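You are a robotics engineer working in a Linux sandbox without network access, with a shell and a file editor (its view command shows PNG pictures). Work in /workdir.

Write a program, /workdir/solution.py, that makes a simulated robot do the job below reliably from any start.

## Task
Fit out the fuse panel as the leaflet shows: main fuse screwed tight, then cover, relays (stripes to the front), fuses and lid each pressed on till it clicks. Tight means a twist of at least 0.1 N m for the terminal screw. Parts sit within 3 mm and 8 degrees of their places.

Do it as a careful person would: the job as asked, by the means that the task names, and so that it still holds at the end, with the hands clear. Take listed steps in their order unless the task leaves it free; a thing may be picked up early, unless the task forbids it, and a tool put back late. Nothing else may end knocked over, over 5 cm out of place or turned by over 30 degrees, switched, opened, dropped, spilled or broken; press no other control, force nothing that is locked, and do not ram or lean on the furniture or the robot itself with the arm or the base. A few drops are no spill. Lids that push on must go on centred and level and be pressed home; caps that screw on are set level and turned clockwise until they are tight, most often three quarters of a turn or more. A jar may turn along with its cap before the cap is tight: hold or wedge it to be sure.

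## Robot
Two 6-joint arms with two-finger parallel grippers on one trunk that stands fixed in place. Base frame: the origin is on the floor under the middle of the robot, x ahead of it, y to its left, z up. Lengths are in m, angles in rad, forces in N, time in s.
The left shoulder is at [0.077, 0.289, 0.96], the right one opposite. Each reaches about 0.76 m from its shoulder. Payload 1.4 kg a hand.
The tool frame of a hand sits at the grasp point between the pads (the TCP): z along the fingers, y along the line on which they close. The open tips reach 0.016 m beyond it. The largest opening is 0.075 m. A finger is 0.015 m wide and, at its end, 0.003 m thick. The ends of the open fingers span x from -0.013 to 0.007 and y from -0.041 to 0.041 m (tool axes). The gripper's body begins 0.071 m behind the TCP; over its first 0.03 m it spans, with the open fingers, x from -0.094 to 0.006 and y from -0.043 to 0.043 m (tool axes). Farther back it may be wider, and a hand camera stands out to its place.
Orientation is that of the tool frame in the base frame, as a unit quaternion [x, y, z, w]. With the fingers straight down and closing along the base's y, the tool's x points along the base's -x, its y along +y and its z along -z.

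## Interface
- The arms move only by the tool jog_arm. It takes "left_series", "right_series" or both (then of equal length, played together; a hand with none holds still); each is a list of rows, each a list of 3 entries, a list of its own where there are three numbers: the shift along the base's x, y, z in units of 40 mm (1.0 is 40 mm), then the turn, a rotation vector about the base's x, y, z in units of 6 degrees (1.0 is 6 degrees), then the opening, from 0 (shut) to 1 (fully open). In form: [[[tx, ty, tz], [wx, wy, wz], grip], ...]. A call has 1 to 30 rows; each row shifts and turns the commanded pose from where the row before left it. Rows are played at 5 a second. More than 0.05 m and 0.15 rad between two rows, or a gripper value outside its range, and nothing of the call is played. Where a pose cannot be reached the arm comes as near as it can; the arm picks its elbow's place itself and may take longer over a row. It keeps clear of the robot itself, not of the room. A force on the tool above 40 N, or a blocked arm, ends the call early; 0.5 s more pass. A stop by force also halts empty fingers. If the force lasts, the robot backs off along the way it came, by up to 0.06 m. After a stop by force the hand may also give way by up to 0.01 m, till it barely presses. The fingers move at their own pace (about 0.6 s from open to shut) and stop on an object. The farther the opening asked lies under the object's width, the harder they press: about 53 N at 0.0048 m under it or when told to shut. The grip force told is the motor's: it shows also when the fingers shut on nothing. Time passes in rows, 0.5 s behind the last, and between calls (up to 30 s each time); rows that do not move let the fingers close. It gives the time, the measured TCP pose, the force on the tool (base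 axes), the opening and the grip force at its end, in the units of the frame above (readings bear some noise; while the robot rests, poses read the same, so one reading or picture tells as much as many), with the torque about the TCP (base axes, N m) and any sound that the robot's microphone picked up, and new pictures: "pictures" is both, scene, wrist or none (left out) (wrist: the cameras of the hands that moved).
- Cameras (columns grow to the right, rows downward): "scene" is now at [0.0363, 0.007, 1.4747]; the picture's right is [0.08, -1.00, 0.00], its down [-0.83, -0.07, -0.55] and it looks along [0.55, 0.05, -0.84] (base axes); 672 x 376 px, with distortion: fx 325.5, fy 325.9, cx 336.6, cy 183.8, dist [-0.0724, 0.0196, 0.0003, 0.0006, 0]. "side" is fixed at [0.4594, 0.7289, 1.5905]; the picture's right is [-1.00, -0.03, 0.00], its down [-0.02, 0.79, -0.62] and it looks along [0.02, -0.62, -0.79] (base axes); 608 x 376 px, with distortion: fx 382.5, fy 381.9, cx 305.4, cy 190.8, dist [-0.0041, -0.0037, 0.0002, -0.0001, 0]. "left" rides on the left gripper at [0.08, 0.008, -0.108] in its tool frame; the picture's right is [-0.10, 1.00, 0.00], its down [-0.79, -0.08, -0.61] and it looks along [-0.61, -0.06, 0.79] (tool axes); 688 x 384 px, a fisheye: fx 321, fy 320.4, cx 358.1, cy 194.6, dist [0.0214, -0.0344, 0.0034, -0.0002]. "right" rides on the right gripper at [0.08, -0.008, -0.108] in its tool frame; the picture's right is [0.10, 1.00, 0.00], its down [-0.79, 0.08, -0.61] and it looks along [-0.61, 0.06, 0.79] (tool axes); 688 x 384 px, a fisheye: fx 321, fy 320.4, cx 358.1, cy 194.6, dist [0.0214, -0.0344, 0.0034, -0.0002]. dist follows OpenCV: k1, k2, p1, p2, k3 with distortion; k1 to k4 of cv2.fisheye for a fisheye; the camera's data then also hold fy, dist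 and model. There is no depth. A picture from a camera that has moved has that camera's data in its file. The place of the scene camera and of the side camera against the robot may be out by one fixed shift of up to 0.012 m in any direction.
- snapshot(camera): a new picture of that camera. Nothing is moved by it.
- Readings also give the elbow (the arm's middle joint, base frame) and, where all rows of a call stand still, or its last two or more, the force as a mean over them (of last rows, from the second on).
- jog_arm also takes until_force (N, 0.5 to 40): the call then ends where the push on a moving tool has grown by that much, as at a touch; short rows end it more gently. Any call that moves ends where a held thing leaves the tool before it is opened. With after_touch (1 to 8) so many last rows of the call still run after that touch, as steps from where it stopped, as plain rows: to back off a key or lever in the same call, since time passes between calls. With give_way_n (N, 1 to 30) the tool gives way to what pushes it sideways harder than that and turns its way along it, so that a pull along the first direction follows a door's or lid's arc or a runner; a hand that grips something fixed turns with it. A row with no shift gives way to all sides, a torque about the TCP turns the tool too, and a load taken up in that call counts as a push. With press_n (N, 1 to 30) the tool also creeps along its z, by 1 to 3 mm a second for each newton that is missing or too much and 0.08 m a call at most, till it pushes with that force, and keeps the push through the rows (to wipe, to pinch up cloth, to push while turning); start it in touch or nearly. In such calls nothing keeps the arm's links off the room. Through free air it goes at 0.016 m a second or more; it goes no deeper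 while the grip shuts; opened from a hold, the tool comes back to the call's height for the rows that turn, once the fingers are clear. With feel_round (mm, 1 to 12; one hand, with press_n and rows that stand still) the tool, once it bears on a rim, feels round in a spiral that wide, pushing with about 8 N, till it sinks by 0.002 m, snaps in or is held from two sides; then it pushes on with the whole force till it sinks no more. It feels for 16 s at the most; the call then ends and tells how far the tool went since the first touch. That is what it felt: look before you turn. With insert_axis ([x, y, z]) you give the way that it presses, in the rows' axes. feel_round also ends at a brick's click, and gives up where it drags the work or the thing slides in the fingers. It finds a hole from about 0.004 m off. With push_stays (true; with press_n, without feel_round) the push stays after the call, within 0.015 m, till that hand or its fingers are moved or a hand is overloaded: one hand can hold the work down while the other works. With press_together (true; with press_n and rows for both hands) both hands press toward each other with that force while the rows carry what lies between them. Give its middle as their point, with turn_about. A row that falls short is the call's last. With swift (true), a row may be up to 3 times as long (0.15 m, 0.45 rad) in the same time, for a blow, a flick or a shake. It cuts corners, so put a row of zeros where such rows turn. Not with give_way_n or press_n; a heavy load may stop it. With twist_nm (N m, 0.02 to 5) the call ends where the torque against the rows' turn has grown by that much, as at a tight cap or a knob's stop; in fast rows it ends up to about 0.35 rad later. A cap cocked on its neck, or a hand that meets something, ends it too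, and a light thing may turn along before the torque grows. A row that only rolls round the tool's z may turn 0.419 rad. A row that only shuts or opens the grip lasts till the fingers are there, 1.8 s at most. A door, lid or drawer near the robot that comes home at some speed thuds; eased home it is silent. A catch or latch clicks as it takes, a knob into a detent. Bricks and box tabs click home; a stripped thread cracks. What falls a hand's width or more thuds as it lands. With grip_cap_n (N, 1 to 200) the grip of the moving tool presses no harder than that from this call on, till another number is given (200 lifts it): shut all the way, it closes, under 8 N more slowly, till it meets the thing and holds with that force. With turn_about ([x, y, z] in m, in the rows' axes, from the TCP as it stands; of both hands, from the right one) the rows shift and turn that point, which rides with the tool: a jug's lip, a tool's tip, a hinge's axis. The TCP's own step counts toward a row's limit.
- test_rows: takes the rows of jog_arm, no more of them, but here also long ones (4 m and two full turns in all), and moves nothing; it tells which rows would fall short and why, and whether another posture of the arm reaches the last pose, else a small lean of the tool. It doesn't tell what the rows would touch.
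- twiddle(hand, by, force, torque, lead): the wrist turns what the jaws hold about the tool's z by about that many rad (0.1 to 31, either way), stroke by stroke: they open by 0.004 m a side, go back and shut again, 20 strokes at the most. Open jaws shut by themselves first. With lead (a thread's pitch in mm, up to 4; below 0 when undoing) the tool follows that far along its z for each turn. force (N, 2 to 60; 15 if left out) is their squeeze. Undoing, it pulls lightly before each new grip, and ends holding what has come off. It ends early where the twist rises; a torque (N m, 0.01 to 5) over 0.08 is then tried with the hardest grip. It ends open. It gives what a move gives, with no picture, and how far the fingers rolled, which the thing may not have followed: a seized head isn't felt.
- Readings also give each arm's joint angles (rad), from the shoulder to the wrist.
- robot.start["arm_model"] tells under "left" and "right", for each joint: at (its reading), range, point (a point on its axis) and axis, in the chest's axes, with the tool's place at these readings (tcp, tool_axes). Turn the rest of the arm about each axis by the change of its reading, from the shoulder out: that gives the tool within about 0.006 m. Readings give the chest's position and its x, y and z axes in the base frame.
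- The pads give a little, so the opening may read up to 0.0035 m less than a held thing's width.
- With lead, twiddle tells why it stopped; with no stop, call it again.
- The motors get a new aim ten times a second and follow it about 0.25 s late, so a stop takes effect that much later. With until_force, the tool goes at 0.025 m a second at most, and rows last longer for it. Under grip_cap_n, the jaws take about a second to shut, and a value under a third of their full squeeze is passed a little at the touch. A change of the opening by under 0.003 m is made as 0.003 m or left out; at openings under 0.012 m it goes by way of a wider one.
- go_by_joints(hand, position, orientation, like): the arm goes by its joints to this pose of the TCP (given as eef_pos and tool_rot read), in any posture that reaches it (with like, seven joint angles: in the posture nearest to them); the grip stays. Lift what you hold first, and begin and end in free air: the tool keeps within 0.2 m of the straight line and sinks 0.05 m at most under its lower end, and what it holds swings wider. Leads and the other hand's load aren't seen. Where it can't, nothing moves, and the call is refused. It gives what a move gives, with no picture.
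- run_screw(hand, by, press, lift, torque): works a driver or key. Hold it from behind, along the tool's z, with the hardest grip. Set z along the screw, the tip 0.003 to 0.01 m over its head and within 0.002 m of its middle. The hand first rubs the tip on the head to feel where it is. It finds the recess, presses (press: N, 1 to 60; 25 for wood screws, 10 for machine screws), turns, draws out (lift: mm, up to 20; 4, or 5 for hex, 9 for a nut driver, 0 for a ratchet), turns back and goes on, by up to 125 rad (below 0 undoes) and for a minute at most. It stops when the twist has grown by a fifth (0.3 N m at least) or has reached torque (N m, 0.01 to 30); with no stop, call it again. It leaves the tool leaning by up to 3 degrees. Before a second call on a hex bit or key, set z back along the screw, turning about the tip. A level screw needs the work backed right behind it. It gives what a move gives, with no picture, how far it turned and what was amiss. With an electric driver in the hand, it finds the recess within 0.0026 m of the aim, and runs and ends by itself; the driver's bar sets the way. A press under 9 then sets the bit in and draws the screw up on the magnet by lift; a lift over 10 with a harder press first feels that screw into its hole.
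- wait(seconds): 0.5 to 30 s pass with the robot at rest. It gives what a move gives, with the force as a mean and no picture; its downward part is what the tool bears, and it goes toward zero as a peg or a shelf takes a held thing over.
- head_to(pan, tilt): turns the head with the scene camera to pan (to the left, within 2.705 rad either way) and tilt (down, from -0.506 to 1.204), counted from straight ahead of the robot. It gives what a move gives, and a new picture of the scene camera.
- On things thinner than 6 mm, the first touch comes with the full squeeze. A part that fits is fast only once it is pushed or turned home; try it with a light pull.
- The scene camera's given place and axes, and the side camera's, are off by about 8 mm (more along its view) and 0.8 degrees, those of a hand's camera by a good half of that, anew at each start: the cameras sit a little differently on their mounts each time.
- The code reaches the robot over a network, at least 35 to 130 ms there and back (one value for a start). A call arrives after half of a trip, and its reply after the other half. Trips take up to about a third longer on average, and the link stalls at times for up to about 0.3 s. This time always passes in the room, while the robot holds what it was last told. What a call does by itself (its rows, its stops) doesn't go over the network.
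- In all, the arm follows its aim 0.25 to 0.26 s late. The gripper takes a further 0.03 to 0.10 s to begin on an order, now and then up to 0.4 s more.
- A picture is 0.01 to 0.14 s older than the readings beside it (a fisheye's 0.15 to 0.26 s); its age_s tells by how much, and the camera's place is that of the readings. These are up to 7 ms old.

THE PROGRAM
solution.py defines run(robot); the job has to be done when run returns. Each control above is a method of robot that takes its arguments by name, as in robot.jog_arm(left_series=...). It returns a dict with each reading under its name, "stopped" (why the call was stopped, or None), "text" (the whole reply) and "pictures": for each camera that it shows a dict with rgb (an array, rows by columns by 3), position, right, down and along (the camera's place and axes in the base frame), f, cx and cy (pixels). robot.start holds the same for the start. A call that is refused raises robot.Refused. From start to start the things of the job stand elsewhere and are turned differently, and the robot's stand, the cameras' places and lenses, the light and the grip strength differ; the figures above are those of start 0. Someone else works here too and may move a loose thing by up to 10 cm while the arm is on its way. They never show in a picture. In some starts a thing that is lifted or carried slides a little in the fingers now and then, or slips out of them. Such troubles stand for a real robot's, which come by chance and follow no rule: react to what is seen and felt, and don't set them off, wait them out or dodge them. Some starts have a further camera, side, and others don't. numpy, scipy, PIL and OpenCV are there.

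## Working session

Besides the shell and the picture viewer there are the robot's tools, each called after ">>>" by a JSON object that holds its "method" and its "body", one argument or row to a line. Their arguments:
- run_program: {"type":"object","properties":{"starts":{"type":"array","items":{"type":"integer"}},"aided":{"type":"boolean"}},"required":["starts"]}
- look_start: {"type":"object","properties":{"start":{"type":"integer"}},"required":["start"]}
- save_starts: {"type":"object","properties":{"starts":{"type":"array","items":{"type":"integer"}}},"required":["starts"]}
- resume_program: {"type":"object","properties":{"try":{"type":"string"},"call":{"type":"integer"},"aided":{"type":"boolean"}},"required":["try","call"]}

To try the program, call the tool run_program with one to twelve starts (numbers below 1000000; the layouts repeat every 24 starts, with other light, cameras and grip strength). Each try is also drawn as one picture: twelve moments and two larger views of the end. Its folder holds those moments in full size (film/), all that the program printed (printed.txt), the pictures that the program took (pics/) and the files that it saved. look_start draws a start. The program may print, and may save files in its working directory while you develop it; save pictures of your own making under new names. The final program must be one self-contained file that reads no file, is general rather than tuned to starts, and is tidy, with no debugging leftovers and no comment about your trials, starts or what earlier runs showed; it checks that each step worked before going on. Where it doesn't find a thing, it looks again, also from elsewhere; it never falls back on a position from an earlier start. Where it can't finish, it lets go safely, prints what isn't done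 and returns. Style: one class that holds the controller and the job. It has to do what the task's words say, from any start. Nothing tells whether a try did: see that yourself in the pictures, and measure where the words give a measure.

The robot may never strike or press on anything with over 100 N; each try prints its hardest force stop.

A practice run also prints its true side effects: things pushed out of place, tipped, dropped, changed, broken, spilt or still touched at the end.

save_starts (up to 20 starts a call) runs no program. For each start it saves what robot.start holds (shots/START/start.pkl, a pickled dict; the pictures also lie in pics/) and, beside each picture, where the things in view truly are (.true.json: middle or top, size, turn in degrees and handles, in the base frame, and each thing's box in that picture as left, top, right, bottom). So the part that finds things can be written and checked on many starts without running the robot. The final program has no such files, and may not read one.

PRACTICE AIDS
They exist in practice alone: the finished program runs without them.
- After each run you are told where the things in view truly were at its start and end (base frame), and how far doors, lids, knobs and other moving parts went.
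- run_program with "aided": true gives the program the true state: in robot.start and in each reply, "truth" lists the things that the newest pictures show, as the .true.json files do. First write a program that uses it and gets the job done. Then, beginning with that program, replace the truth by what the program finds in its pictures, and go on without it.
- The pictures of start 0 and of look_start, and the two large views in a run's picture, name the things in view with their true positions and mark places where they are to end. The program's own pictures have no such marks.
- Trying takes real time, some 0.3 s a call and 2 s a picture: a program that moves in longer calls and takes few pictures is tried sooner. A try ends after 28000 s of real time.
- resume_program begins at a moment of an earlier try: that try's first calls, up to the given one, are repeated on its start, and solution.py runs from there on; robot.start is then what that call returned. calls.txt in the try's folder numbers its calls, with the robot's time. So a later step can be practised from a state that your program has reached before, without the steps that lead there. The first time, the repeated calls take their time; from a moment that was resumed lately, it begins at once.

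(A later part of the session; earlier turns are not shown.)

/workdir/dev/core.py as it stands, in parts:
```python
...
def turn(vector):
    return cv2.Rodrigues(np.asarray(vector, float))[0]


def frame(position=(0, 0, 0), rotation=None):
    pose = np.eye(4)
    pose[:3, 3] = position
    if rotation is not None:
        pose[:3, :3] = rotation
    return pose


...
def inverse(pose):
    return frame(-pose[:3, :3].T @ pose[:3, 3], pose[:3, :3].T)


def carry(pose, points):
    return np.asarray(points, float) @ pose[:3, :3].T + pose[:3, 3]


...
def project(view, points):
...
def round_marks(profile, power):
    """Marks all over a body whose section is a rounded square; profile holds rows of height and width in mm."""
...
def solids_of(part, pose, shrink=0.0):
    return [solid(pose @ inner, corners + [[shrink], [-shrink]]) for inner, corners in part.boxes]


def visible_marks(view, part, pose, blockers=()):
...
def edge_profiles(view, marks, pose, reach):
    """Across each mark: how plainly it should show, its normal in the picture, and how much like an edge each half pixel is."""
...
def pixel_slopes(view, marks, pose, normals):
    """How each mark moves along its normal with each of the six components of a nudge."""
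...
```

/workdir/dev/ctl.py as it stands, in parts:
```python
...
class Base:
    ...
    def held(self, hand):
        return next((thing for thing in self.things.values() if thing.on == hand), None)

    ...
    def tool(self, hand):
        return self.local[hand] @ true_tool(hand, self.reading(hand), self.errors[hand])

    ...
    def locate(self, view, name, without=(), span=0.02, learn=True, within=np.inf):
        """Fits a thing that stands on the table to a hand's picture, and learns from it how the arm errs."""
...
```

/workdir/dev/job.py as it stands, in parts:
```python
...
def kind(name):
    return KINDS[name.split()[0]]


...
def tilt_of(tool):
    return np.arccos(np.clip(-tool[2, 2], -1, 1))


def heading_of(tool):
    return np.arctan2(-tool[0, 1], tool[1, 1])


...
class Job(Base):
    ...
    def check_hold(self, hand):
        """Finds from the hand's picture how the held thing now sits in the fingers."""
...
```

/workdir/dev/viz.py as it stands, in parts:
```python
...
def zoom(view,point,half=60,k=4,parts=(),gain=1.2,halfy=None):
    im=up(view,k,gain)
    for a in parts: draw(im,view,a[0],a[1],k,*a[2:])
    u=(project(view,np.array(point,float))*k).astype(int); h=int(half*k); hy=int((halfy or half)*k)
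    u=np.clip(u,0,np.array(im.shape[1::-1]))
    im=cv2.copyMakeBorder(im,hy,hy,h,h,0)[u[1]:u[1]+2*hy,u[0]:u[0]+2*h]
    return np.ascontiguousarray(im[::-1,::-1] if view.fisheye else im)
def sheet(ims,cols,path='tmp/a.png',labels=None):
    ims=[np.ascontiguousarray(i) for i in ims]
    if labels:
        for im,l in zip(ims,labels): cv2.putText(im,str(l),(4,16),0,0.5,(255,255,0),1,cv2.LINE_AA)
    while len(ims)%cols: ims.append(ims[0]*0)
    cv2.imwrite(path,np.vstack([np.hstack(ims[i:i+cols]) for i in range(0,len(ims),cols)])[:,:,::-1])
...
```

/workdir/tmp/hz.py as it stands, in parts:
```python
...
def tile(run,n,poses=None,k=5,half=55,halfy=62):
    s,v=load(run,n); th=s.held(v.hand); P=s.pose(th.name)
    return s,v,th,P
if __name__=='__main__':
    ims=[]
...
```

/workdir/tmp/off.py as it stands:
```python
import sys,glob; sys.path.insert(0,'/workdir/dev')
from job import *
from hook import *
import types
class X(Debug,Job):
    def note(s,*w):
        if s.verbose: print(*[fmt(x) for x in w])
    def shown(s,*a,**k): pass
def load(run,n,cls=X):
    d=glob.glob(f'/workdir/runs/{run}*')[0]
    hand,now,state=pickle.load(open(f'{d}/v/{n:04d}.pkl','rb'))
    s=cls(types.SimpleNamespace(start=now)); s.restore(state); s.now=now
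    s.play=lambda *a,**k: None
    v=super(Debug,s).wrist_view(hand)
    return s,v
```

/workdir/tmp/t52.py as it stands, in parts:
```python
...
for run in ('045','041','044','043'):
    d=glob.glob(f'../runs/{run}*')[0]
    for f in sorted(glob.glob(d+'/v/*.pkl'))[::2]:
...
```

View /workdir/tmp/a.png

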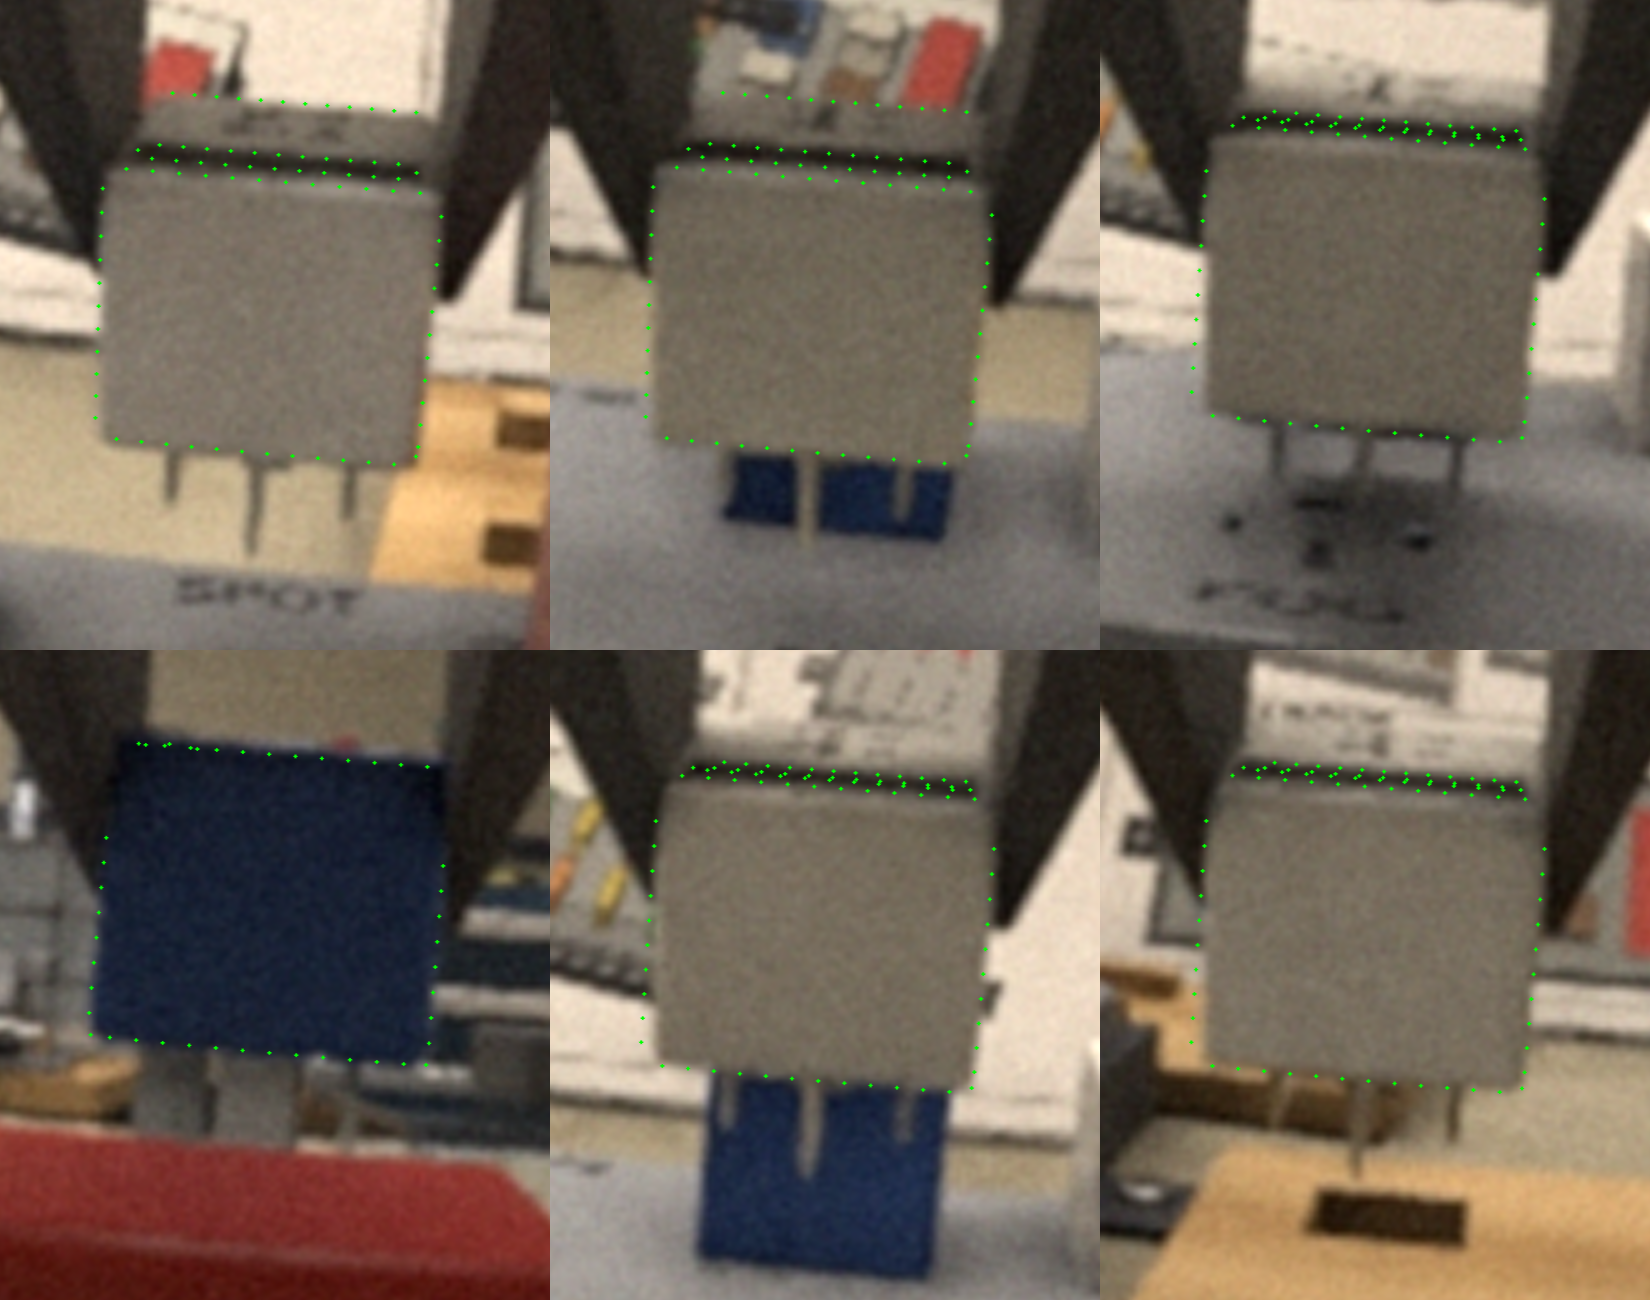

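```bash
cd /workdir/tmp; ls *.py | tr '\n' ' '; cat > holdset.py <<'E'
from off import *
import re
L=[]
for f in sorted(glob.glob('../runs/0[345]*/dbg.txt')):
    run=f.split('/')[2]; last=None; k=0
    for l in open(f):
        m=re.match(r'\[(\d+)\] hold (\w+ ?\w*) \[',l)
        if m: last=m[2].strip(); k=0; continue
        m=re.match(r'\[(\d+)\] fit (\w+ ?\w*) 0\.',l) or re.match(r'\[(\d+)\] fit (\w+) [01]\.',l)
        if m and last and m[2].strip()==last and not last.startswith(('driver','screw')) and k<1:
            n=int(m[1])
            try:
                s,v=load(run,n)
            except Exception as e: continue
            th=s.held(v.hand)
            if th is None or th.name!=last: continue
            k+=1; L.append((run[:3],n,last,round(tilt_of(s.tool(v.hand))/DEG)))
print(len(L)); print(L); pickle.dump(L,open('holdset.pkl','wb'))
E
python holdset.py; grep -h SLID ../runs/0[345]*/dbg.txt
```

```text
all.py ba.py ba2.py ba3.py ba4.py ba5.py bun2.py cmd.py crop.py dry.py e1.py e2.py e3.py ed.py fric.py hz.py joints.py leaf.py leaf2.py m_all.py m_fing.py m_fing2.py m_mf.py m_panel.py m_panel2.py m_panel3.py mk_layouts.py mm.py mont.py off.py ov.py pecksim.py prof.py prof2.py rack.py rep.py rise.py scr.py scrfit.py stale.py t1.py t10.py t11.py t12.py t13.py t14.py t15.py t16.py t17.py t18.py t2.py t20.py t21.py t22.py t23.py t24.py t25.py t26.py t27.py t28.py t29.py t3.py t30.py t31.py t32.py t33.py t34.py t35.py t36.py t4.py t40.py t41.py t42.py t43.py t44.py t48.py t49.py t5.py t50.py t51.py t52.py t53.py t54.py t55.py t56.py t6.py t7.py t8.py t9.py tags.py timing.py tq.py tr.py tt.py tt2.py z.py z1.py z2.py z3.py z4.py z5.py z6.py z7.py z8.py z9.py 63
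[('032', 31, 'cover', 20), ('032', 47, 'relay 01', 30), ('032', 61, 'relay 00', 20), ('032', 75, 'relay 10', 15), ('032', 88, 'relay 11', 15), ('032', 117, 'fuse 01', 15), ('032', 130, 'fuse 03', 15), ('036', 145, 'fuse 13', 15), ('036', 158, 'fuse 00', 15), ('036', 171, 'fuse 11', 15), ('036', 184, 'fuse 02', 15), ('036', 198, 'fuse 10', 15), ('036', 211, 'fuse 12', 15), ('036', 225, 'lid', 15), ('038', 17, 'main fuse', 30), ('038', 129, 'cover', 25), ('038', 164, 'relay 01', 55), ('038', 180, 'relay 00', 35), ('038', 196, 'relay 10', 30), ('038', 211, 'relay 11', 25), ('038', 228, 'fuse 01', 25), ('038', 241, 'fuse 03', 25), ('038', 254, 'fuse 13', 30), ('038', 268, 'fuse 00', 30), ('038', 284, 'fuse 11', 15), ('038', 297, 'fuse 02', 15), ('038', 310, 'fuse 10', 15), ('038', 323, 'fuse 12', 20), ('038', 337, 'lid', 30), ('043', 37, 'main fuse', 56), ('044', 18, 'main fuse', 57), ('044', 34, 'main fuse', 40), ('045', 187, 'cover', 50), ('045', 202, 'relay 01', 15), ('045', 224, 'relay 01', 15), ('046', 149, 'cover', 50), ('046', 164, 'relay 01', 15), ('046', 175, 'relay 01', 45), ('046', 190, 'relay 00', 50), ('046', 204, 'relay 10', 45), ('046', 217, 'relay 11', 35), ('046', 234, 'fuse 01', 35), ('046', 248, 'fuse 03', 35), ('046', 262, 'fuse 13', 40), ('046', 279, 'fuse 00', 40), ('046', 295, 'fuse 11', 25), ('046', 309, 'fuse 02', 25), ('046', 322, 'fuse 10', 25), ('046', 337, 'fuse 12', 30), ('046', 351, 'lid', 44), ('049', 23, 'main fuse', 59), ('049', 39, 'main fuse', 35), ('049', 271, 'cover', 40), ('049', 286, 'relay 01', 50), ('049', 300, 'relay 00', 40), ('049', 314, 'relay 10', 40), ('049', 328, 'relay 11', 20), ('051', 18, 'main fuse', 53), ('051', 27, 'main fuse', 40), ('051', 218, 'cover', 35), ('051', 233, 'relay 01', 63), ('051', 248, 'relay 00', 40), ('051',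 262, 'relay 10', 40)]
[59] SLID [ 1.16  4.77 -3.17] [ 1.79 -0.16  0.05]
[80] SLID [ 0.41  3.36 -1.75] [ 2.74 -0.23  0.07]
[136] SLID [0.31 1.81 3.56] [ 1.15 -0.14  0.04]
[62] SLID [ 3.69  2.04 -2.79] [ 0.57 -0.56  0.10]
[60] SLID [ 0.95  5.22 -2.88] [ 1.87 -0.13  0.03]
[89] SLID [-0.91 -4.27  1.56] [-2.30  0.61 -0.05]
[104] SLID [-1.17 -5.54  2.03] [-3.59  1.00 -0.06]
[174] SLID [ 2.98  2.98 -1.24] [ 1.63 -1.70 -0.07]
[23] SLID [0.81 3.60 0.23] [ 2.33 -0.56 -0.01]
[39] SLID [-0.13 -0.15  0.23] [-0.01  0.96  0.08]
[315] SLID [-2.35 -0.14  0.52] [-0.03  0.00  0.00]
[262] SLID [-4.90  0.10 -1.58] [-0.13 12.07  0.01]
```

```bash
cd /workdir/tmp; cat > holdb.py <<'E'
from off import *
L=pickle.load(open('holdset.pkl','rb'))
def prep(run,n):
    s,v=load(run,n); s.verbose=False
    th=s.held(v.hand)
    v.others=[planes for other,t in s.things.items() if other not in (th.name,'leaflet') for planes in solids_of(t.model,s.pose(other),0.3*MM)]
    return s,v,th
GRID=np.mgrid[-9:9.1:0.4,-9:9.1:0.4].reshape(2,-1).T
PIV=np.arange(-16,16.1,1.0)
def scores(v,part,pose,pads,base=0.35,blur=0.55,crowd=1.5,lat=(0,)):
    out=[]
    for pv in PIV:
        P=pads@frame(rotation=turn((0,pv*DEG,0)))@inverse(pads)@pose
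        marks=visible_marks(v,part,P,v.others)
        if len(marks)<6: out.append(np.zeros(len(GRID))); continue
        plain,normals,offsets,st=edge_profiles(v,marks,P,32)
        peaks=np.zeros_like(st); peaks[:,1:-1]=((st[:,1:-1]>=st[:,:-2])&(st[:,1:-1]>st[:,2:]))*np.clip((st[:,1:-1]-0.03)/0.12,0,1)
        E=np.max([np.roll(peaks,k,1)*np.exp(-0.5*(k/2/blur)**2) for k in range(-3,4)],0)
        E=E-np.maximum(E.mean(1,keepdims=True),base)
        px=project(v,carry(P,marks[:,:3])); d=px[:,None]-px[None]
        across=np.abs((d*normals[:,None]).sum(2)); along=np.sqrt(np.maximum((d**2).sum(2)-across**2,0))
        w=plain/(np.exp(-(across/crowd)**2)*np.clip(1-along/5.5,0,1)*(normals@normals.T)**2).sum(1)
        sl=pixel_slopes(v,marks,P,normals)[:,:3]@pads[:3,[0,2]]*MM
        idx=np.clip(np.round(2*(GRID@sl.T)).astype(int)+64,0,128)
        out.append(E[np.arange(len(marks)),idx]@w)
    return np.array(out)
def estimate(S,beta=0.5,pen=8,narrow=(0.8,0.8,1.0),wide=(3.5,3.5,7)):
    q=lambda s:-0.5*((GRID[None,:,0]/s[0])**2+(GRID[None,:,1]/s[1])**2+(PIV[:,None]/s[2])**2)
    lp=beta*S+np.logaddexp(q(narrow),q(wide)-pen)
    p=np.exp(lp-lp.max()); p/=p.sum()
    return np.r_[p.sum(0)@GRID,p.sum(1)@PIV]
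def moved(pads,pose,a): return pads@frame((a[0]*MM,0,a[1]*MM),turn((0,a[2]*DEG,0)))@inverse(pads)@pose
if __name__=='__main__':
    rng=np.random.default_rng(1); D=[]
    for run,n,name,tilt in L:
        s,v,th=prep(run,n); tool=s.tool(v.hand); pads=frame(carry(tool,(0,0,0.008)),turn((0,0,heading_of(tool)))); true=s.pose(name)
        for k in range(4):
            a=rng.normal(0,1,3)*(2.5,2.5,5)*(k>0); a=np.clip(a,(-6,-6,-11),(6,6,11))
            pose=moved(pads,true,a)
            D.append(dict(run=run,n=n,name=name,tilt=tilt,k=k,a=a,pads=pads,true=true,pose=pose,S=scores(v,th.model,pose,pads).astype(np.float32)))
    pickle.dump(D,open('holdb.pkl','wb'))
E
time python holdb.py; cat > holde.py <<'E'
from holdb import *
D=pickle.load(open('holdb.pkl','rb'))
def err(d,a):
    P=moved(d['pads'],d['pose'],a); f=(0,0,kind(d['name']).foot)
    e=(carry(P,f)-carry(d['true'],f))@d['pads'][:3,:3]/MM
    return np.r_[e[0],e[2],(gap(d['true'],P)[3:]@d['pads'][:3,1])/DEG]
def report(**kw):
    print(kw)
    for w in('relay','fuse','cover','main','lid'):
        Z=[d for d in D if d['name'].startswith(w)]
        e0=np.abs([err(d,estimate(d['S'],**kw)) for d in Z if d['k']==0]); e1=np.abs([err(d,estimate(d['S'],**kw)) for d in Z if d['k']]); e2=np.abs([err(d,(0,0,0)) for d in Z if d['k']])
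        print(f'  {w:6}{len(e0):3} still med',np.median(e0,0),'max',e0.max(0),'| slid med',np.median(e1,0),'p85',np.percentile(e1,85,0),'| raw',np.median(e2,0))
if __name__=='__main__':
  for kw in(dict(),dict(beta=1),dict(beta=1,pen=12),dict(beta=0.3,pen=5)): report(**kw)
E
python holde.py
```

```text
{}
  relay  22 still med [0.27 0.25 0.31] max [0.99 1.74 0.83] | slid med [1.66 1.14 2.22] p85 [4.28 2.70 5.84] | raw [2.20 2.30 2.70]
  fuse   24 still med [0.46 0.25 0.14] max [0.86 0.48 0.38] | slid med [2.61 1.40 3.83] p85 [5.43 3.05 7.42] | raw [2.75 1.58 3.89]
  cover   6 still med [0.87 0.26 0.19] max [1.20 1.16 0.68] | slid med [1.81 1.21 1.33] p85 [2.58 2.05 3.38] | raw [2.25 1.67 2.70]
  main    8 still med [0.20 0.28 0.32] max [0.70 0.84 1.21] | slid med [1.44 0.59 2.60] p85 [3.10 1.50 4.80] | raw [1.77 1.05 3.90]
  lid     3 still med [0.13 0.62 0.60] max [0.23 0.83 1.00] | slid med [0.90 0.48 1.13] p85 [3.38 0.75 1.74] | raw [4.41 1.26 2.96]
{'beta': 1}
  relay  22 still med [0.53 0.39 0.54] max [3.94 1.95 5.61] | slid med [1.30 0.88 1.50] p85 [3.71 1.73 6.05] | raw [2.20 2.30 2.70]
  fuse   24 still med [0.76 0.21 0.43] max [1.40 0.60 0.84] | slid med [2.45 1.26 3.67] p85 [5.42 2.73 7.52] | raw [2.75 1.58 3.89]
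  cover   6 still med [1.33 0.37 0.27] max [2.18 1.25 1.55] | slid med [1.71 0.69 0.87] p85 [2.57 1.57 2.58] | raw [2.25 1.67 2.70]
  main    8 still med [0.44 0.27 0.73] max [4.18 0.76 2.03] | slid med [1.28 0.58 1.57] p85 [2.26 0.99 2.66] | raw [1.77 1.05 3.90]
  lid     3 still med [0.58 0.78 0.37] max [0.71 1.12 1.00] | slid med [1.47 0.43 0.83] p85 [3.10 1.21 2.46] | raw [4.41 1.26 2.96]
{'beta': 1, 'pen': 12}
  relay  22 still med [0.53 0.31 0.49] max [1.35 1.94 1.97] | slid med [1.36 0.94 1.92] p85 [4.23 2.10 5.29] | raw [2.20 2.30 2.70]
  fuse   24 still med [0.72 0.21 0.41] max [1.39 0.60 0.79] | slid med [2.42 1.37 3.69] p85 [5.54 2.90 7.56] | raw [2.75 1.58 3.89]
  cover   6 still med [1.33 0.37 0.27] max [2.17 1.25 1.55] | slid med [1.42 0.87 0.70] p85 [2.65 1.68 2.59] | raw [2.25 1.67 2.70]
  main    8 still med [0.44 0.27 0.74] max [1.35 0.76 1.83] | slid med [1.53 0.64 2.00] p85 [4.06 1.20 2.93] | raw [1.77 1.05 3.90]
  lid     3 still med [0.23 0.87 0.67] max [0.58 1.12 1.00] | slid med [1.32 0.45 1.04] p85 [4.33 1.08 2.69] | raw [4.41 1.26 2.96]
{'beta': 0.3, 'pen': 5}
  relay  22 still med [0.29 0.18 0.27] max [0.91 1.52 1.14] | slid med [1.44 1.11 1.98] p85 [3.76 2.68 5.52] | raw [2.20 2.30 2.70]
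  fuse   24 still med [0.46 0.20 0.15] max [1.08 0.34 0.66] | slid med [2.55 1.53 3.78] p85 [5.26 2.96 7.32] | raw [2.75 1.58 3.89]
  cover   6 still med [0.56 0.21 0.16] max [0.94 0.71 0.46] | slid med [1.97 1.42 2.29] p85 [2.68 2.62 3.44] | raw [2.25 1.67 2.70]
  main    8 still med [0.15 0.25 0.10] max [0.63 0.80 0.64] | slid med [1.54 0.76 2.54] p85 [3.06 1.94 5.58] | raw [1.77 1.05 3.90]
  lid     3 still med [0.26 0.42 0.52] max [0.66 0.64 0.95] | slid med [0.41 0.51 1.05] p85 [3.28 0.64 1.54] | raw [4.41 1.26 2.96]
real	1m49.478s
user	2m2.803s
sys	0m0.681s
```

```bash
cd /workdir; grep -E "^\[(99|10[0-6]|12[2-9]|13[0-6]|14[5-9]|15[0-9]|19[6-9]|20[0-4])\]" runs/051_start28/dbg.txt | grep -v -E "shift|locate" | cut -c1-170 | awk '/fit driver/{l=$0; next} {if(l!="") print l; l=""; print}'
```

```text
[99] off seat [-0.60 -0.21 -4.44] [ -0.47  -0.54 -24.95] F [-3.20 -2.10  7.80] 271.80
[99] turned 98.00 twist 0.0259 -4.44
[100] fit driver 0.64 77 [ 15.01   0.90   1.73   0.79 -13.54   0.23]
[100] hover 16 [-0.04 -0.64 -0.58] tilt 47.78 []
[100] rise 2.80 0.86 []
[101] off seat [-1.31  0.40 -4.32] [ -0.37  -0.24 -24.54] F [-3.90 -2.00  6.80] 278.40
[101] turned 98.00 twist 0.0238 -4.32
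[102] fit driver 0.63 77 [ 17.73   1.01   2.38   0.85 -15.96   0.19]
[102] hover 17 [-0.17 -0.07  0.00] tilt 37.57 []
[102] rise 2.60 0.83 []
[103] off seat [-11.80 -13.39 -14.16] [ -3.17   2.50 -22.02] F [ 1.40 -1.50 -0.40] 284.90
[103] turned 98.00 twist -0.0033 -14.16
[104] fit driver 0.75 90 [-12.35  -0.80   0.89  -0.71  10.97   0.05]
[104] hover 18 [-1.95 -0.55 -3.10] tilt 48.54 []
[105] fit driver 0.47 56 [ 20.71   0.88   0.46   0.53 -15.22  -0.08]
[105] hover 18 [-0.17 -0.25 -1.33] tilt 48.12 []
[105] rise 2.20 0.86 []
[106] off seat [-1.71  0.80 -4.78] [ -0.50  -0.31 -22.54] F [-3.10 -2.20  6.40] 293.70
[106] turned 98.00 twist 0.0540 -4.78
[122] off seat [-1.89  1.35 -4.93] [ -0.42  -0.04 -22.36] F [-3.40 -2.00  6.30] 354.20
[122] turned 98.00 twist 0.0232 -4.93
[123] fit driver 0.58 71 [ 17.95   0.83   2.59   0.72 -16.24   0.18]
[123] hover 27 [0.36 0.00 0.01] tilt 49.49 []
[123] rise 1.20 0.93 []
[124]    << jog_arm 362.30 stopped in row 18 (right hand): the torque grew by the amount asked; the commanded pose is now the measured one stopped in row 18 (right hand):
[124] off seat [ 0.14 -1.13 -2.72] [ -1.03  -0.68 -17.37] F [-0.20  2.10  2.60] 362.30
[124] turned 90.78 twist -0.0256 -2.72
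[125] off seat [-2.32  2.33 -4.45] [  0.56   0.10 -19.44] F [-0.90 -2.20  5.50] 363.50
[125] twist 0.12 -0.0044 []
[126] off seat [-2.33  2.35 -4.40] [  0.71   0.16 -21.44] F [ 1.30 -0.80  7.40] 364.70
[126] twist 0.18 -0.0044 []
[127] off seat [-2.63  2.26 -4.62] [  0.65  -0.10 -24.32] F [-0.80 -2.40  4.90] 365.90
[127] twist 0.18 -0.0046 []
[128] off seat [-2.54  2.20 -4.84] [  0.39   0.06 -26.52] F [-0.70 -2.60  5.50] 367.10
[128] twist 0.16 -0.0048 []
[129] off seat [-2.39  1.98 -4.55] [  0.38  -0.09 -29.00] F [ 0.20 -1.20  6.80] 368.30
[129] twist 0.25 -0.0045 []
[130] fit driver 0.65 80 [ 18.57   0.93   2.67   0.72 -16.64   0.72]
[130] hover 28 [-4.17  2.22  0.76] tilt 49.12 []
[131] fit driver 0.62 78 [ 18.43   1.10   2.56   0.94 -16.44   0.58]
[131] hover 28 [-1.74  1.80  0.05] tilt 48.82 []
[132] fit driver 0.55 69 [ 17.71   0.94   2.41   0.65 -16.41   0.16]
[132] hover 28 [-0.95  0.87  0.91] tilt 49.14 []
[132] rise 1.00 0.95 []
[133]    << jog_arm 379.40 stopped in row 5 (right hand): the torque grew by the amount asked; the commanded pose is now the measured one stopped in row 5 (right hand): t
[133] off seat [-0.36  2.57 -2.54] [ 0.69 -0.48 60.68] F [-3.00 -0.60 -0.50] 379.40
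[133] turned 12.73 twist 0.0141 -2.54
[134] off seat [-0.67  0.99 -3.81] [ 0.60 -1.49 58.76] F [ 0.70 -0.30  7.50] 380.60
[134] twist 0.24 -0.0038 []
[135] off seat [-1.02  1.56 -3.89] [ 0.73 -1.58 56.93] F [ 0.50 -0.80  5.80] 381.80
[135] twist 0.35 -0.0039 []
[136] lifted []
[136] ===== 5 tightening screw 1 383.60 cpu 74.66
[136] CHECKPOINT s5 call 136 t 383.60 real 1637.92
[136] strokes 128.00 from 75.68
[136] travel room 26.39 lift 0.0150
[145] fit driver 0.58 71 [ 16.72   0.67  -0.76   0.11 -12.05  -0.23]
[145] hover 2 [-0.39  0.32 -0.25] tilt 49.91 []
[145] rise 4.80 0.90 []
[146] off seat [-2.09  1.32 -3.52] [ -0.02  -0.30 -22.69] F [-1.30 -1.90  5.40] 415.90
[146] turned 98.00 twist 0.0239 -3.52
[147] fit driver 0.68 85 [ 17.39   0.99   3.03   0.90 -16.35   0.30]
[147] hover 3 [-0.31  0.30 -0.65] tilt 39.97 []
[147] rise 4.00 0.92 []
[148] off seat [-11.00  -0.98 -12.75] [ -0.34   2.92 -22.26] F [-0.10 -0.20 -0.40] 423.30
[148] turned 98.00 twist -0.0118 -12.75
[149] fit driver 0.68 85 [ 7.19  0.30  0.08  0.28 -6.69  0.04]
[149] hover 4 [0.76 0.32 0.82] tilt 44.02 []
[149] rise 5.40 0.81 []
[150]    << jog_arm 428.20 stopped in row 4 (right hand): the torque grew by the amount asked; the commanded pose is now the measured one stopped in row 4 (right hand): t
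[150] off seat [-1.17 -2.89 -2.32] [-0.21  0.70 73.55] F [-2.30 -1.40 -0.40] 428.20
[150] turned 2.05 twist 0.0128 -2.32
[151] off seat [-1.77 -2.15  0.94] [-0.25  0.19 71.47] F [ 0.60 -0.60  6.70] 429.40
[151] twist 0.0187 0.0009 []
[152] off seat [-1.72 -1.91  0.77] [-0.11  0.11 69.00] F [-1.50 -1.90  5.40] 430.60
[152] twist 0.0212 0.0008 []
[153] off seat [-1.56 -1.83  1.12] [-0.35  0.08 66.44] F [ 1.40 -0.20  5.00] 431.80
[153] twist 0.0271 0.0011 []
[154] off seat [-1.34 -1.99  0.95] [-0.26  0.12 64.08] F [ 1.20 -1.70  7.30] 432.90
[154] twist 0.0389 0.0009 []
[155] fit driver 0.58 73 [ 13.90   0.65  -0.83   0.39 -10.39  -0.03]
[155] hover 5 [1.02 1.14 1.63] tilt 42.78 []
[155] rise 5.00 0.90 []
[156] off seat [ 3.72 -0.60 -1.07] [ -0.32  -0.90 -22.13] F [-2.30 -2.70  6.00] 439.50
[156] turned 98.00 twist 0.0591 -1.07
[157] fit driver 0.47 62 [ 17.48   0.43   0.36   0.20 -14.95  -0.10]
[157] hover 6 [ 0.12 -0.03  1.20] tilt 48.27 []
[157] rise 4.60 0.86 []
[158] off seat [-16.29   1.41 -13.21] [ -0.85   2.95 -21.27] F [-2.50 -2.20  0.00] 446.90
[158] turned 98.00 twist 0.0087 -13.21
[159] fit driver 0.74 93 [-5.77 -0.57  2.63 -0.79  2.78 -0.01]
[159] hover 7 [-0.43 -0.12  0.03] tilt 51.05 []
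[159] rise 3.80 0.89 []
[196] off seat [-1.96  1.16 -3.71] [ -0.51   0.04 -22.51] F [-0.60 -2.00  2.80] 584.60
[196] turned 98.00 twist 0.0322 -3.71
[197] fit driver 0.38 49 [ 23.37   0.91   0.60   0.52 -16.99  -0.07]
[197] hover 26 [ 0.05 -0.07  0.03] tilt 53.74 []
[197] rise 0.40 0.98 []
[198]    << jog_arm 594.10 stopped in row 17 (right hand): the torque grew by the amount asked; the commanded pose is now the measured one stopped in row 17 (right hand):
[198] off seat [ 0.69 -0.74 -2.23] [ -1.06  -1.02 -10.13] F [1.20 1.60 1.40] 594.10
[198] turned 85.73 twist -0.0152 -2.23
[199] off seat [-2.10  1.85 -3.85] [  0.49  -0.33 -12.18] F [2.10 0.10 3.40] 595.30
[199] twist 0.25 -0.0039 []
[200] off seat [-2.19  1.91 -4.00] [  0.78  -0.42 -14.50] F [ 0.90 -2.40  4.80] 596.50
[200] twist 0.25 -0.0040 []
[201] off seat [-2.30  2.13 -4.09] [  0.67  -0.21 -17.04] F [ 0.80 -2.50  4.80] 597.70
[201] twist 0.25 -0.0041 []
[202] off seat [-2.13  2.37 -3.73] [  0.56  -0.51 -19.83] F [ 1.70 -3.10  3.10] 598.90
[202] twist 0.27 -0.0037 []
[203] off seat [-2.35  2.34 -3.69] [  0.64  -0.20 -22.03] F [ 0.30 -2.00  2.10] 600.10
[203] twist 0.31 -0.0037 []
[204] lifted []
[204] ===== 6 putting the screwdriver back 601.90 cpu 103.16
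[204] CHECKPOINT s6 call 204 t 601.90 real 2668.31
[204] travel room 26.24 lift 0.0150
```

```bash
cd /workdir; grep -E "^\[(100|102|147|157|197)\] fit" runs/051_start28/dbg.txt | cut -c1-120; grep -h hover runs/051_start28/dbg.txt | awk '{print $(NF-1)}' | tr '\n' ' '; cd tmp; cat > dz.py <<'E'
from off import *
import sys
ims=[]
for a in sys.argv[1:]:
    run,n=a.split('/'); s,v=load(run,int(n)); s.verbose=False; s.locate(v,'panel',learn=False); P0=s.pose('driver'); s.wrist_view=lambda h:v; s.check_hold(v.hand); P=s.pose('driver'); M=s.things['driver'].model
    ims.append(zoom(v,carry(P0,(0,0,0.045)),60,3.4,[(M,P0,(255,255,0)),(M,P)],halfy=130,gain=1.5))
sheet(ims,min(len(ims),4),'a.png',sys.argv[1:])
E
python dz.py 051/100 051/102 051/147 051/157 && echo ok
```

```text
[100] fit driver 0.74 89 [-0.18 -0.05  0.03 -0.03 -0.18  0.02]
[100] fit driver 0.52 66 [-1.42 -0.24  4.58 -0.01 -4.76  0.06]
[100] fit driver 0.66 77 [ 7.88  0.49 -4.83 -0.02  0.75 -0.09]
[100] fit driver 0.73 88 [-0.14 -0.05 -0.04 -0.04  0.02  0.01]
[100] fit driver 0.75 91 [-0.16 -0.04 -0.00 -0.01 -0.08  0.02]
[100] fit driver 0.63 76 [-4.55 -0.23  2.14  0.05  1.76  0.03]
[100] fit driver 0.75 92 [-0.15 -0.03 -0.02 -0.00 -0.03  0.01]
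[100] fit driver 0.74 89 [-0.14 -0.05 -0.04 -0.04  0.01  0.01]
[100] fit driver 0.64 77 [ 15.01   0.90   1.73   0.79 -13.54   0.23]
[102] fit driver 0.69 84 [-0.45 -0.12  0.09 -0.11 -0.02  0.01]
[102] fit driver 0.60 72 [-4.86 -0.37  2.39 -0.23  2.22  0.01]
[102] fit driver 0.66 79 [ 4.10  0.18 -2.93 -0.19  1.16 -0.07]
[102] fit driver 0.69 84 [-0.45 -0.12  0.09 -0.11 -0.02  0.01]
[102] fit driver 0.69 84 [-0.45 -0.11  0.09 -0.11 -0.01  0.00]
[102] fit driver 0.61 73 [-4.87 -0.39  2.35 -0.24  2.31  0.03]
[102] fit driver 0.71 86 [ 11.63   0.72   1.11   0.62 -10.22   0.10]
[102] fit driver 0.70 85 [-0.40 -0.12  0.09 -0.11 -0.05  0.00]
[102] fit driver 0.63 77 [ 17.73   1.01   2.38   0.85 -15.96   0.19]
[147] fit driver 0.72 89 [-0.39 -0.02  0.11  0.05 -0.09  0.01]
[147] fit driver 0.63 77 [-5.83 -0.47  2.64 -0.30  2.00  0.03]
[147] fit driver 0.63 76 [ 5.40  0.32 -3.27 -0.06  0.76 -0.09]
[147] fit driver 0.71 88 [-0.40 -0.02  0.11  0.04 -0.08  0.01]
[147] fit driver 0.72 89 [-0.40 -0.02  0.11  0.04 -0.08  0.01]
[147] fit driver 0.72 89 [-0.41 -0.02  0.11  0.04 -0.07  0.01]
[147] fit driver 0.72 89 [10.89  0.62  1.28  0.54 -9.94  0.03]
[147] fit driver 0.71 88 [-0.40 -0.02  0.11  0.04 -0.08  0.01]
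[147] fit driver 0.68 85 [ 17.39   0.99   3.03   0.90 -16.35   0.30]
[157] fit driver 0.71 89 [-6.24 -0.48 -1.79 -0.54  8.06  0.04]
[157] fit driver 0.64 78 [-5.27 -0.34  5.25 -0.03  3.15  0.07]
[157] fit driver 0.75 92 [-1.09  0.10 -4.95  0.24  5.49  0.05]
[157] fit driver 0.72 91 [-1.31 -0.16 -0.37 -0.08  1.37 -0.02]
[157] fit driver 0.71 89 [-6.24 -0.47 -1.78 -0.53  8.04  0.04]
[157] fit driver 0.55 68 [-14.74  -0.87   4.43  -0.45  10.86   0.11]
[157] fit driver 0.67 84 [11.09  0.44 -0.50  0.37 -8.70  0.01]
[157] fit driver 0.55 67 [-14.77  -0.88   4.45  -0.42  10.63   0.12]
[157] fit driver 0.47 62 [ 17.48   0.43   0.36   0.20 -14.95  -0.10]
[197] fit driver 0.73 93 [ 0.14  0.00  0.00  0.06 -0.77 -0.02]
[197] fit driver 0.64 80 [-4.68 -0.29  2.01 -0.04  1.41  0.08]
[197] fit driver 0.56 71 [ 8.21  0.43 -3.32 -0.14 -3.69 -0.27]
[197] fit driver 0.72 92 [ 0.15  0.00 -0.00  0.06 -0.78 -0.02]
[197] fit driver 0.73 93 [ 0.15  0.00 -0.00  0.06 -0.78 -0.02]
[197] fit driver 0.65 82 [-3.57 -0.23  1.48 -0.08  1.60  0.02]
[197] fit driver 0.61 77 [ 3.27  0.19 -1.38  0.02 -1.29 -0.06]
[197] fit driver 0.72 92 [ 0.14  0.00 -0.00  0.06 -0.76 -0.02]
[197] fit driver 0.38 49 [ 23.37   0.91   0.60   0.52 -16.99  -0.07]
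45.17 44.67 45.05 45.61 45.79 46.00 45.75 46.04 46.10 46.97 46.09 46.96 48.27 47.61 47.51 47.81 47.81 47.78 37.57 48.54 48.12 48.64 49.12 48.73 48.81 48.82 49.13 49.85 49.60 49.49 49.12 48.82 49.14 49.66 49.96 49.91 39.97 44.02 42.78 48.27 51.05 51.72 51.73 51.41 51.93 51.99 52.31 52.28 52.53 53.08 52.50 53.20 53.06 53.13 53.50 53.38 53.28 54.78 54.53 53.74 ok
```

View /workdir/tmp/a.png

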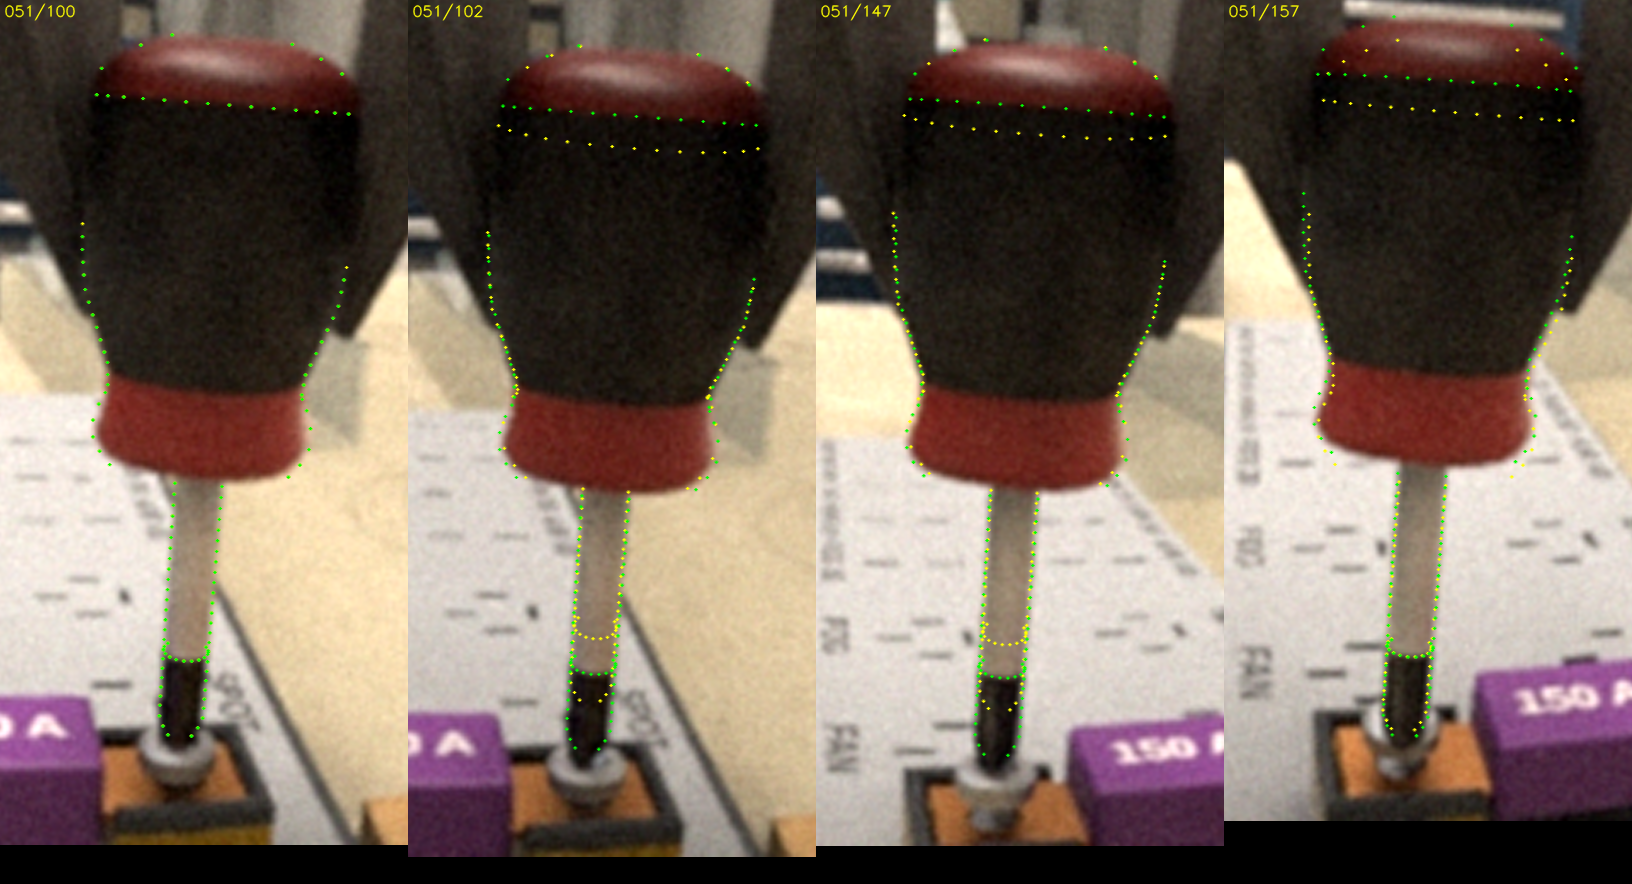

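```bash
cd /workdir/tmp; cat > dseam.py <<'E'
from off import *
import re
for run in('046','049','051'):
    d=glob.glob(f'../runs/{run}*')[0]
    ns=sorted({int(m[1]) for l in open(d+'/dbg.txt') for m in [re.match(r'\[(\d+)\] rise',l)] if m})
    out=[]
    for n in ns[2::3]:
        s,v=load(run,n)
        if s.things['driver'].on not in SIDE or n in(102,147,149,155,157): continue
        P=s.pose('driver'); row=[]
        for z0,wid,sg in((51.5,23.4,1),(86.5,32.2,-1),(15,5.9,-1)):
            ring=round_marks(((z0,wid),(z0+2,wid)),2.7 if wid>10 else 2)[0]
            marks=np.c_[ring[:,:3],ring[:,9:],np.tile((0,0,sg),(ROUND,1))]
            eye=carry(inverse(P),v.pose[:3,3]); face=((eye-ring[:,:3])*-ring[:,6:9]).sum(1)/np.linalg.norm(eye-ring[:,:3],axis=1)
            marks=marks[np.abs(face)>0.75]; marks=marks[np.linalg.norm(marks[:,:3]-eye,axis=1)<np.linalg.norm(eye-(0,0,z0*MM))]
            pl,nr,off,st=edge_profiles(v,marks,P,6); sl=pixel_slopes(v,marks,P,nr)[:,:3]@P[:3,2]*MM
            row.append(z0+np.median(off[st.argmax(1)]/sl))
        out.append(row)
    print(run,len(out),np.median(out,0),np.std(out,0))
E
python dseam.py
```

```text
046 0 nan nan
049 17 [53.76 86.50 15.00] [0.16 0.04 0.06]
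051 18 [53.88 86.50 15.00] [0.31 0.06 0.12]
numpy/_core/fromnumeric.py:3860: RuntimeWarning: Mean of empty slice.
  return _methods._mean(a, axis=axis, dtype=dtype,
numpy/_core/_methods.py:144: RuntimeWarning: invalid value encountered in scalar divide
  ret = ret.dtype.type(ret / rcount)
numpy/_core/_methods.py:222: RuntimeWarning: Degrees of freedom <= 0 for slice
  ret = _var(a, axis=axis, dtype=dtype, out=out, ddof=ddof,
numpy/_core/_methods.py:180: RuntimeWarning: invalid value encountered in divide
  arrmean = um.true_divide(arrmean, div, out=arrmean,
numpy/_core/_methods.py:214: RuntimeWarning: invalid value encountered in scalar divide
  ret = ret.dtype.type(ret / rcount)
```

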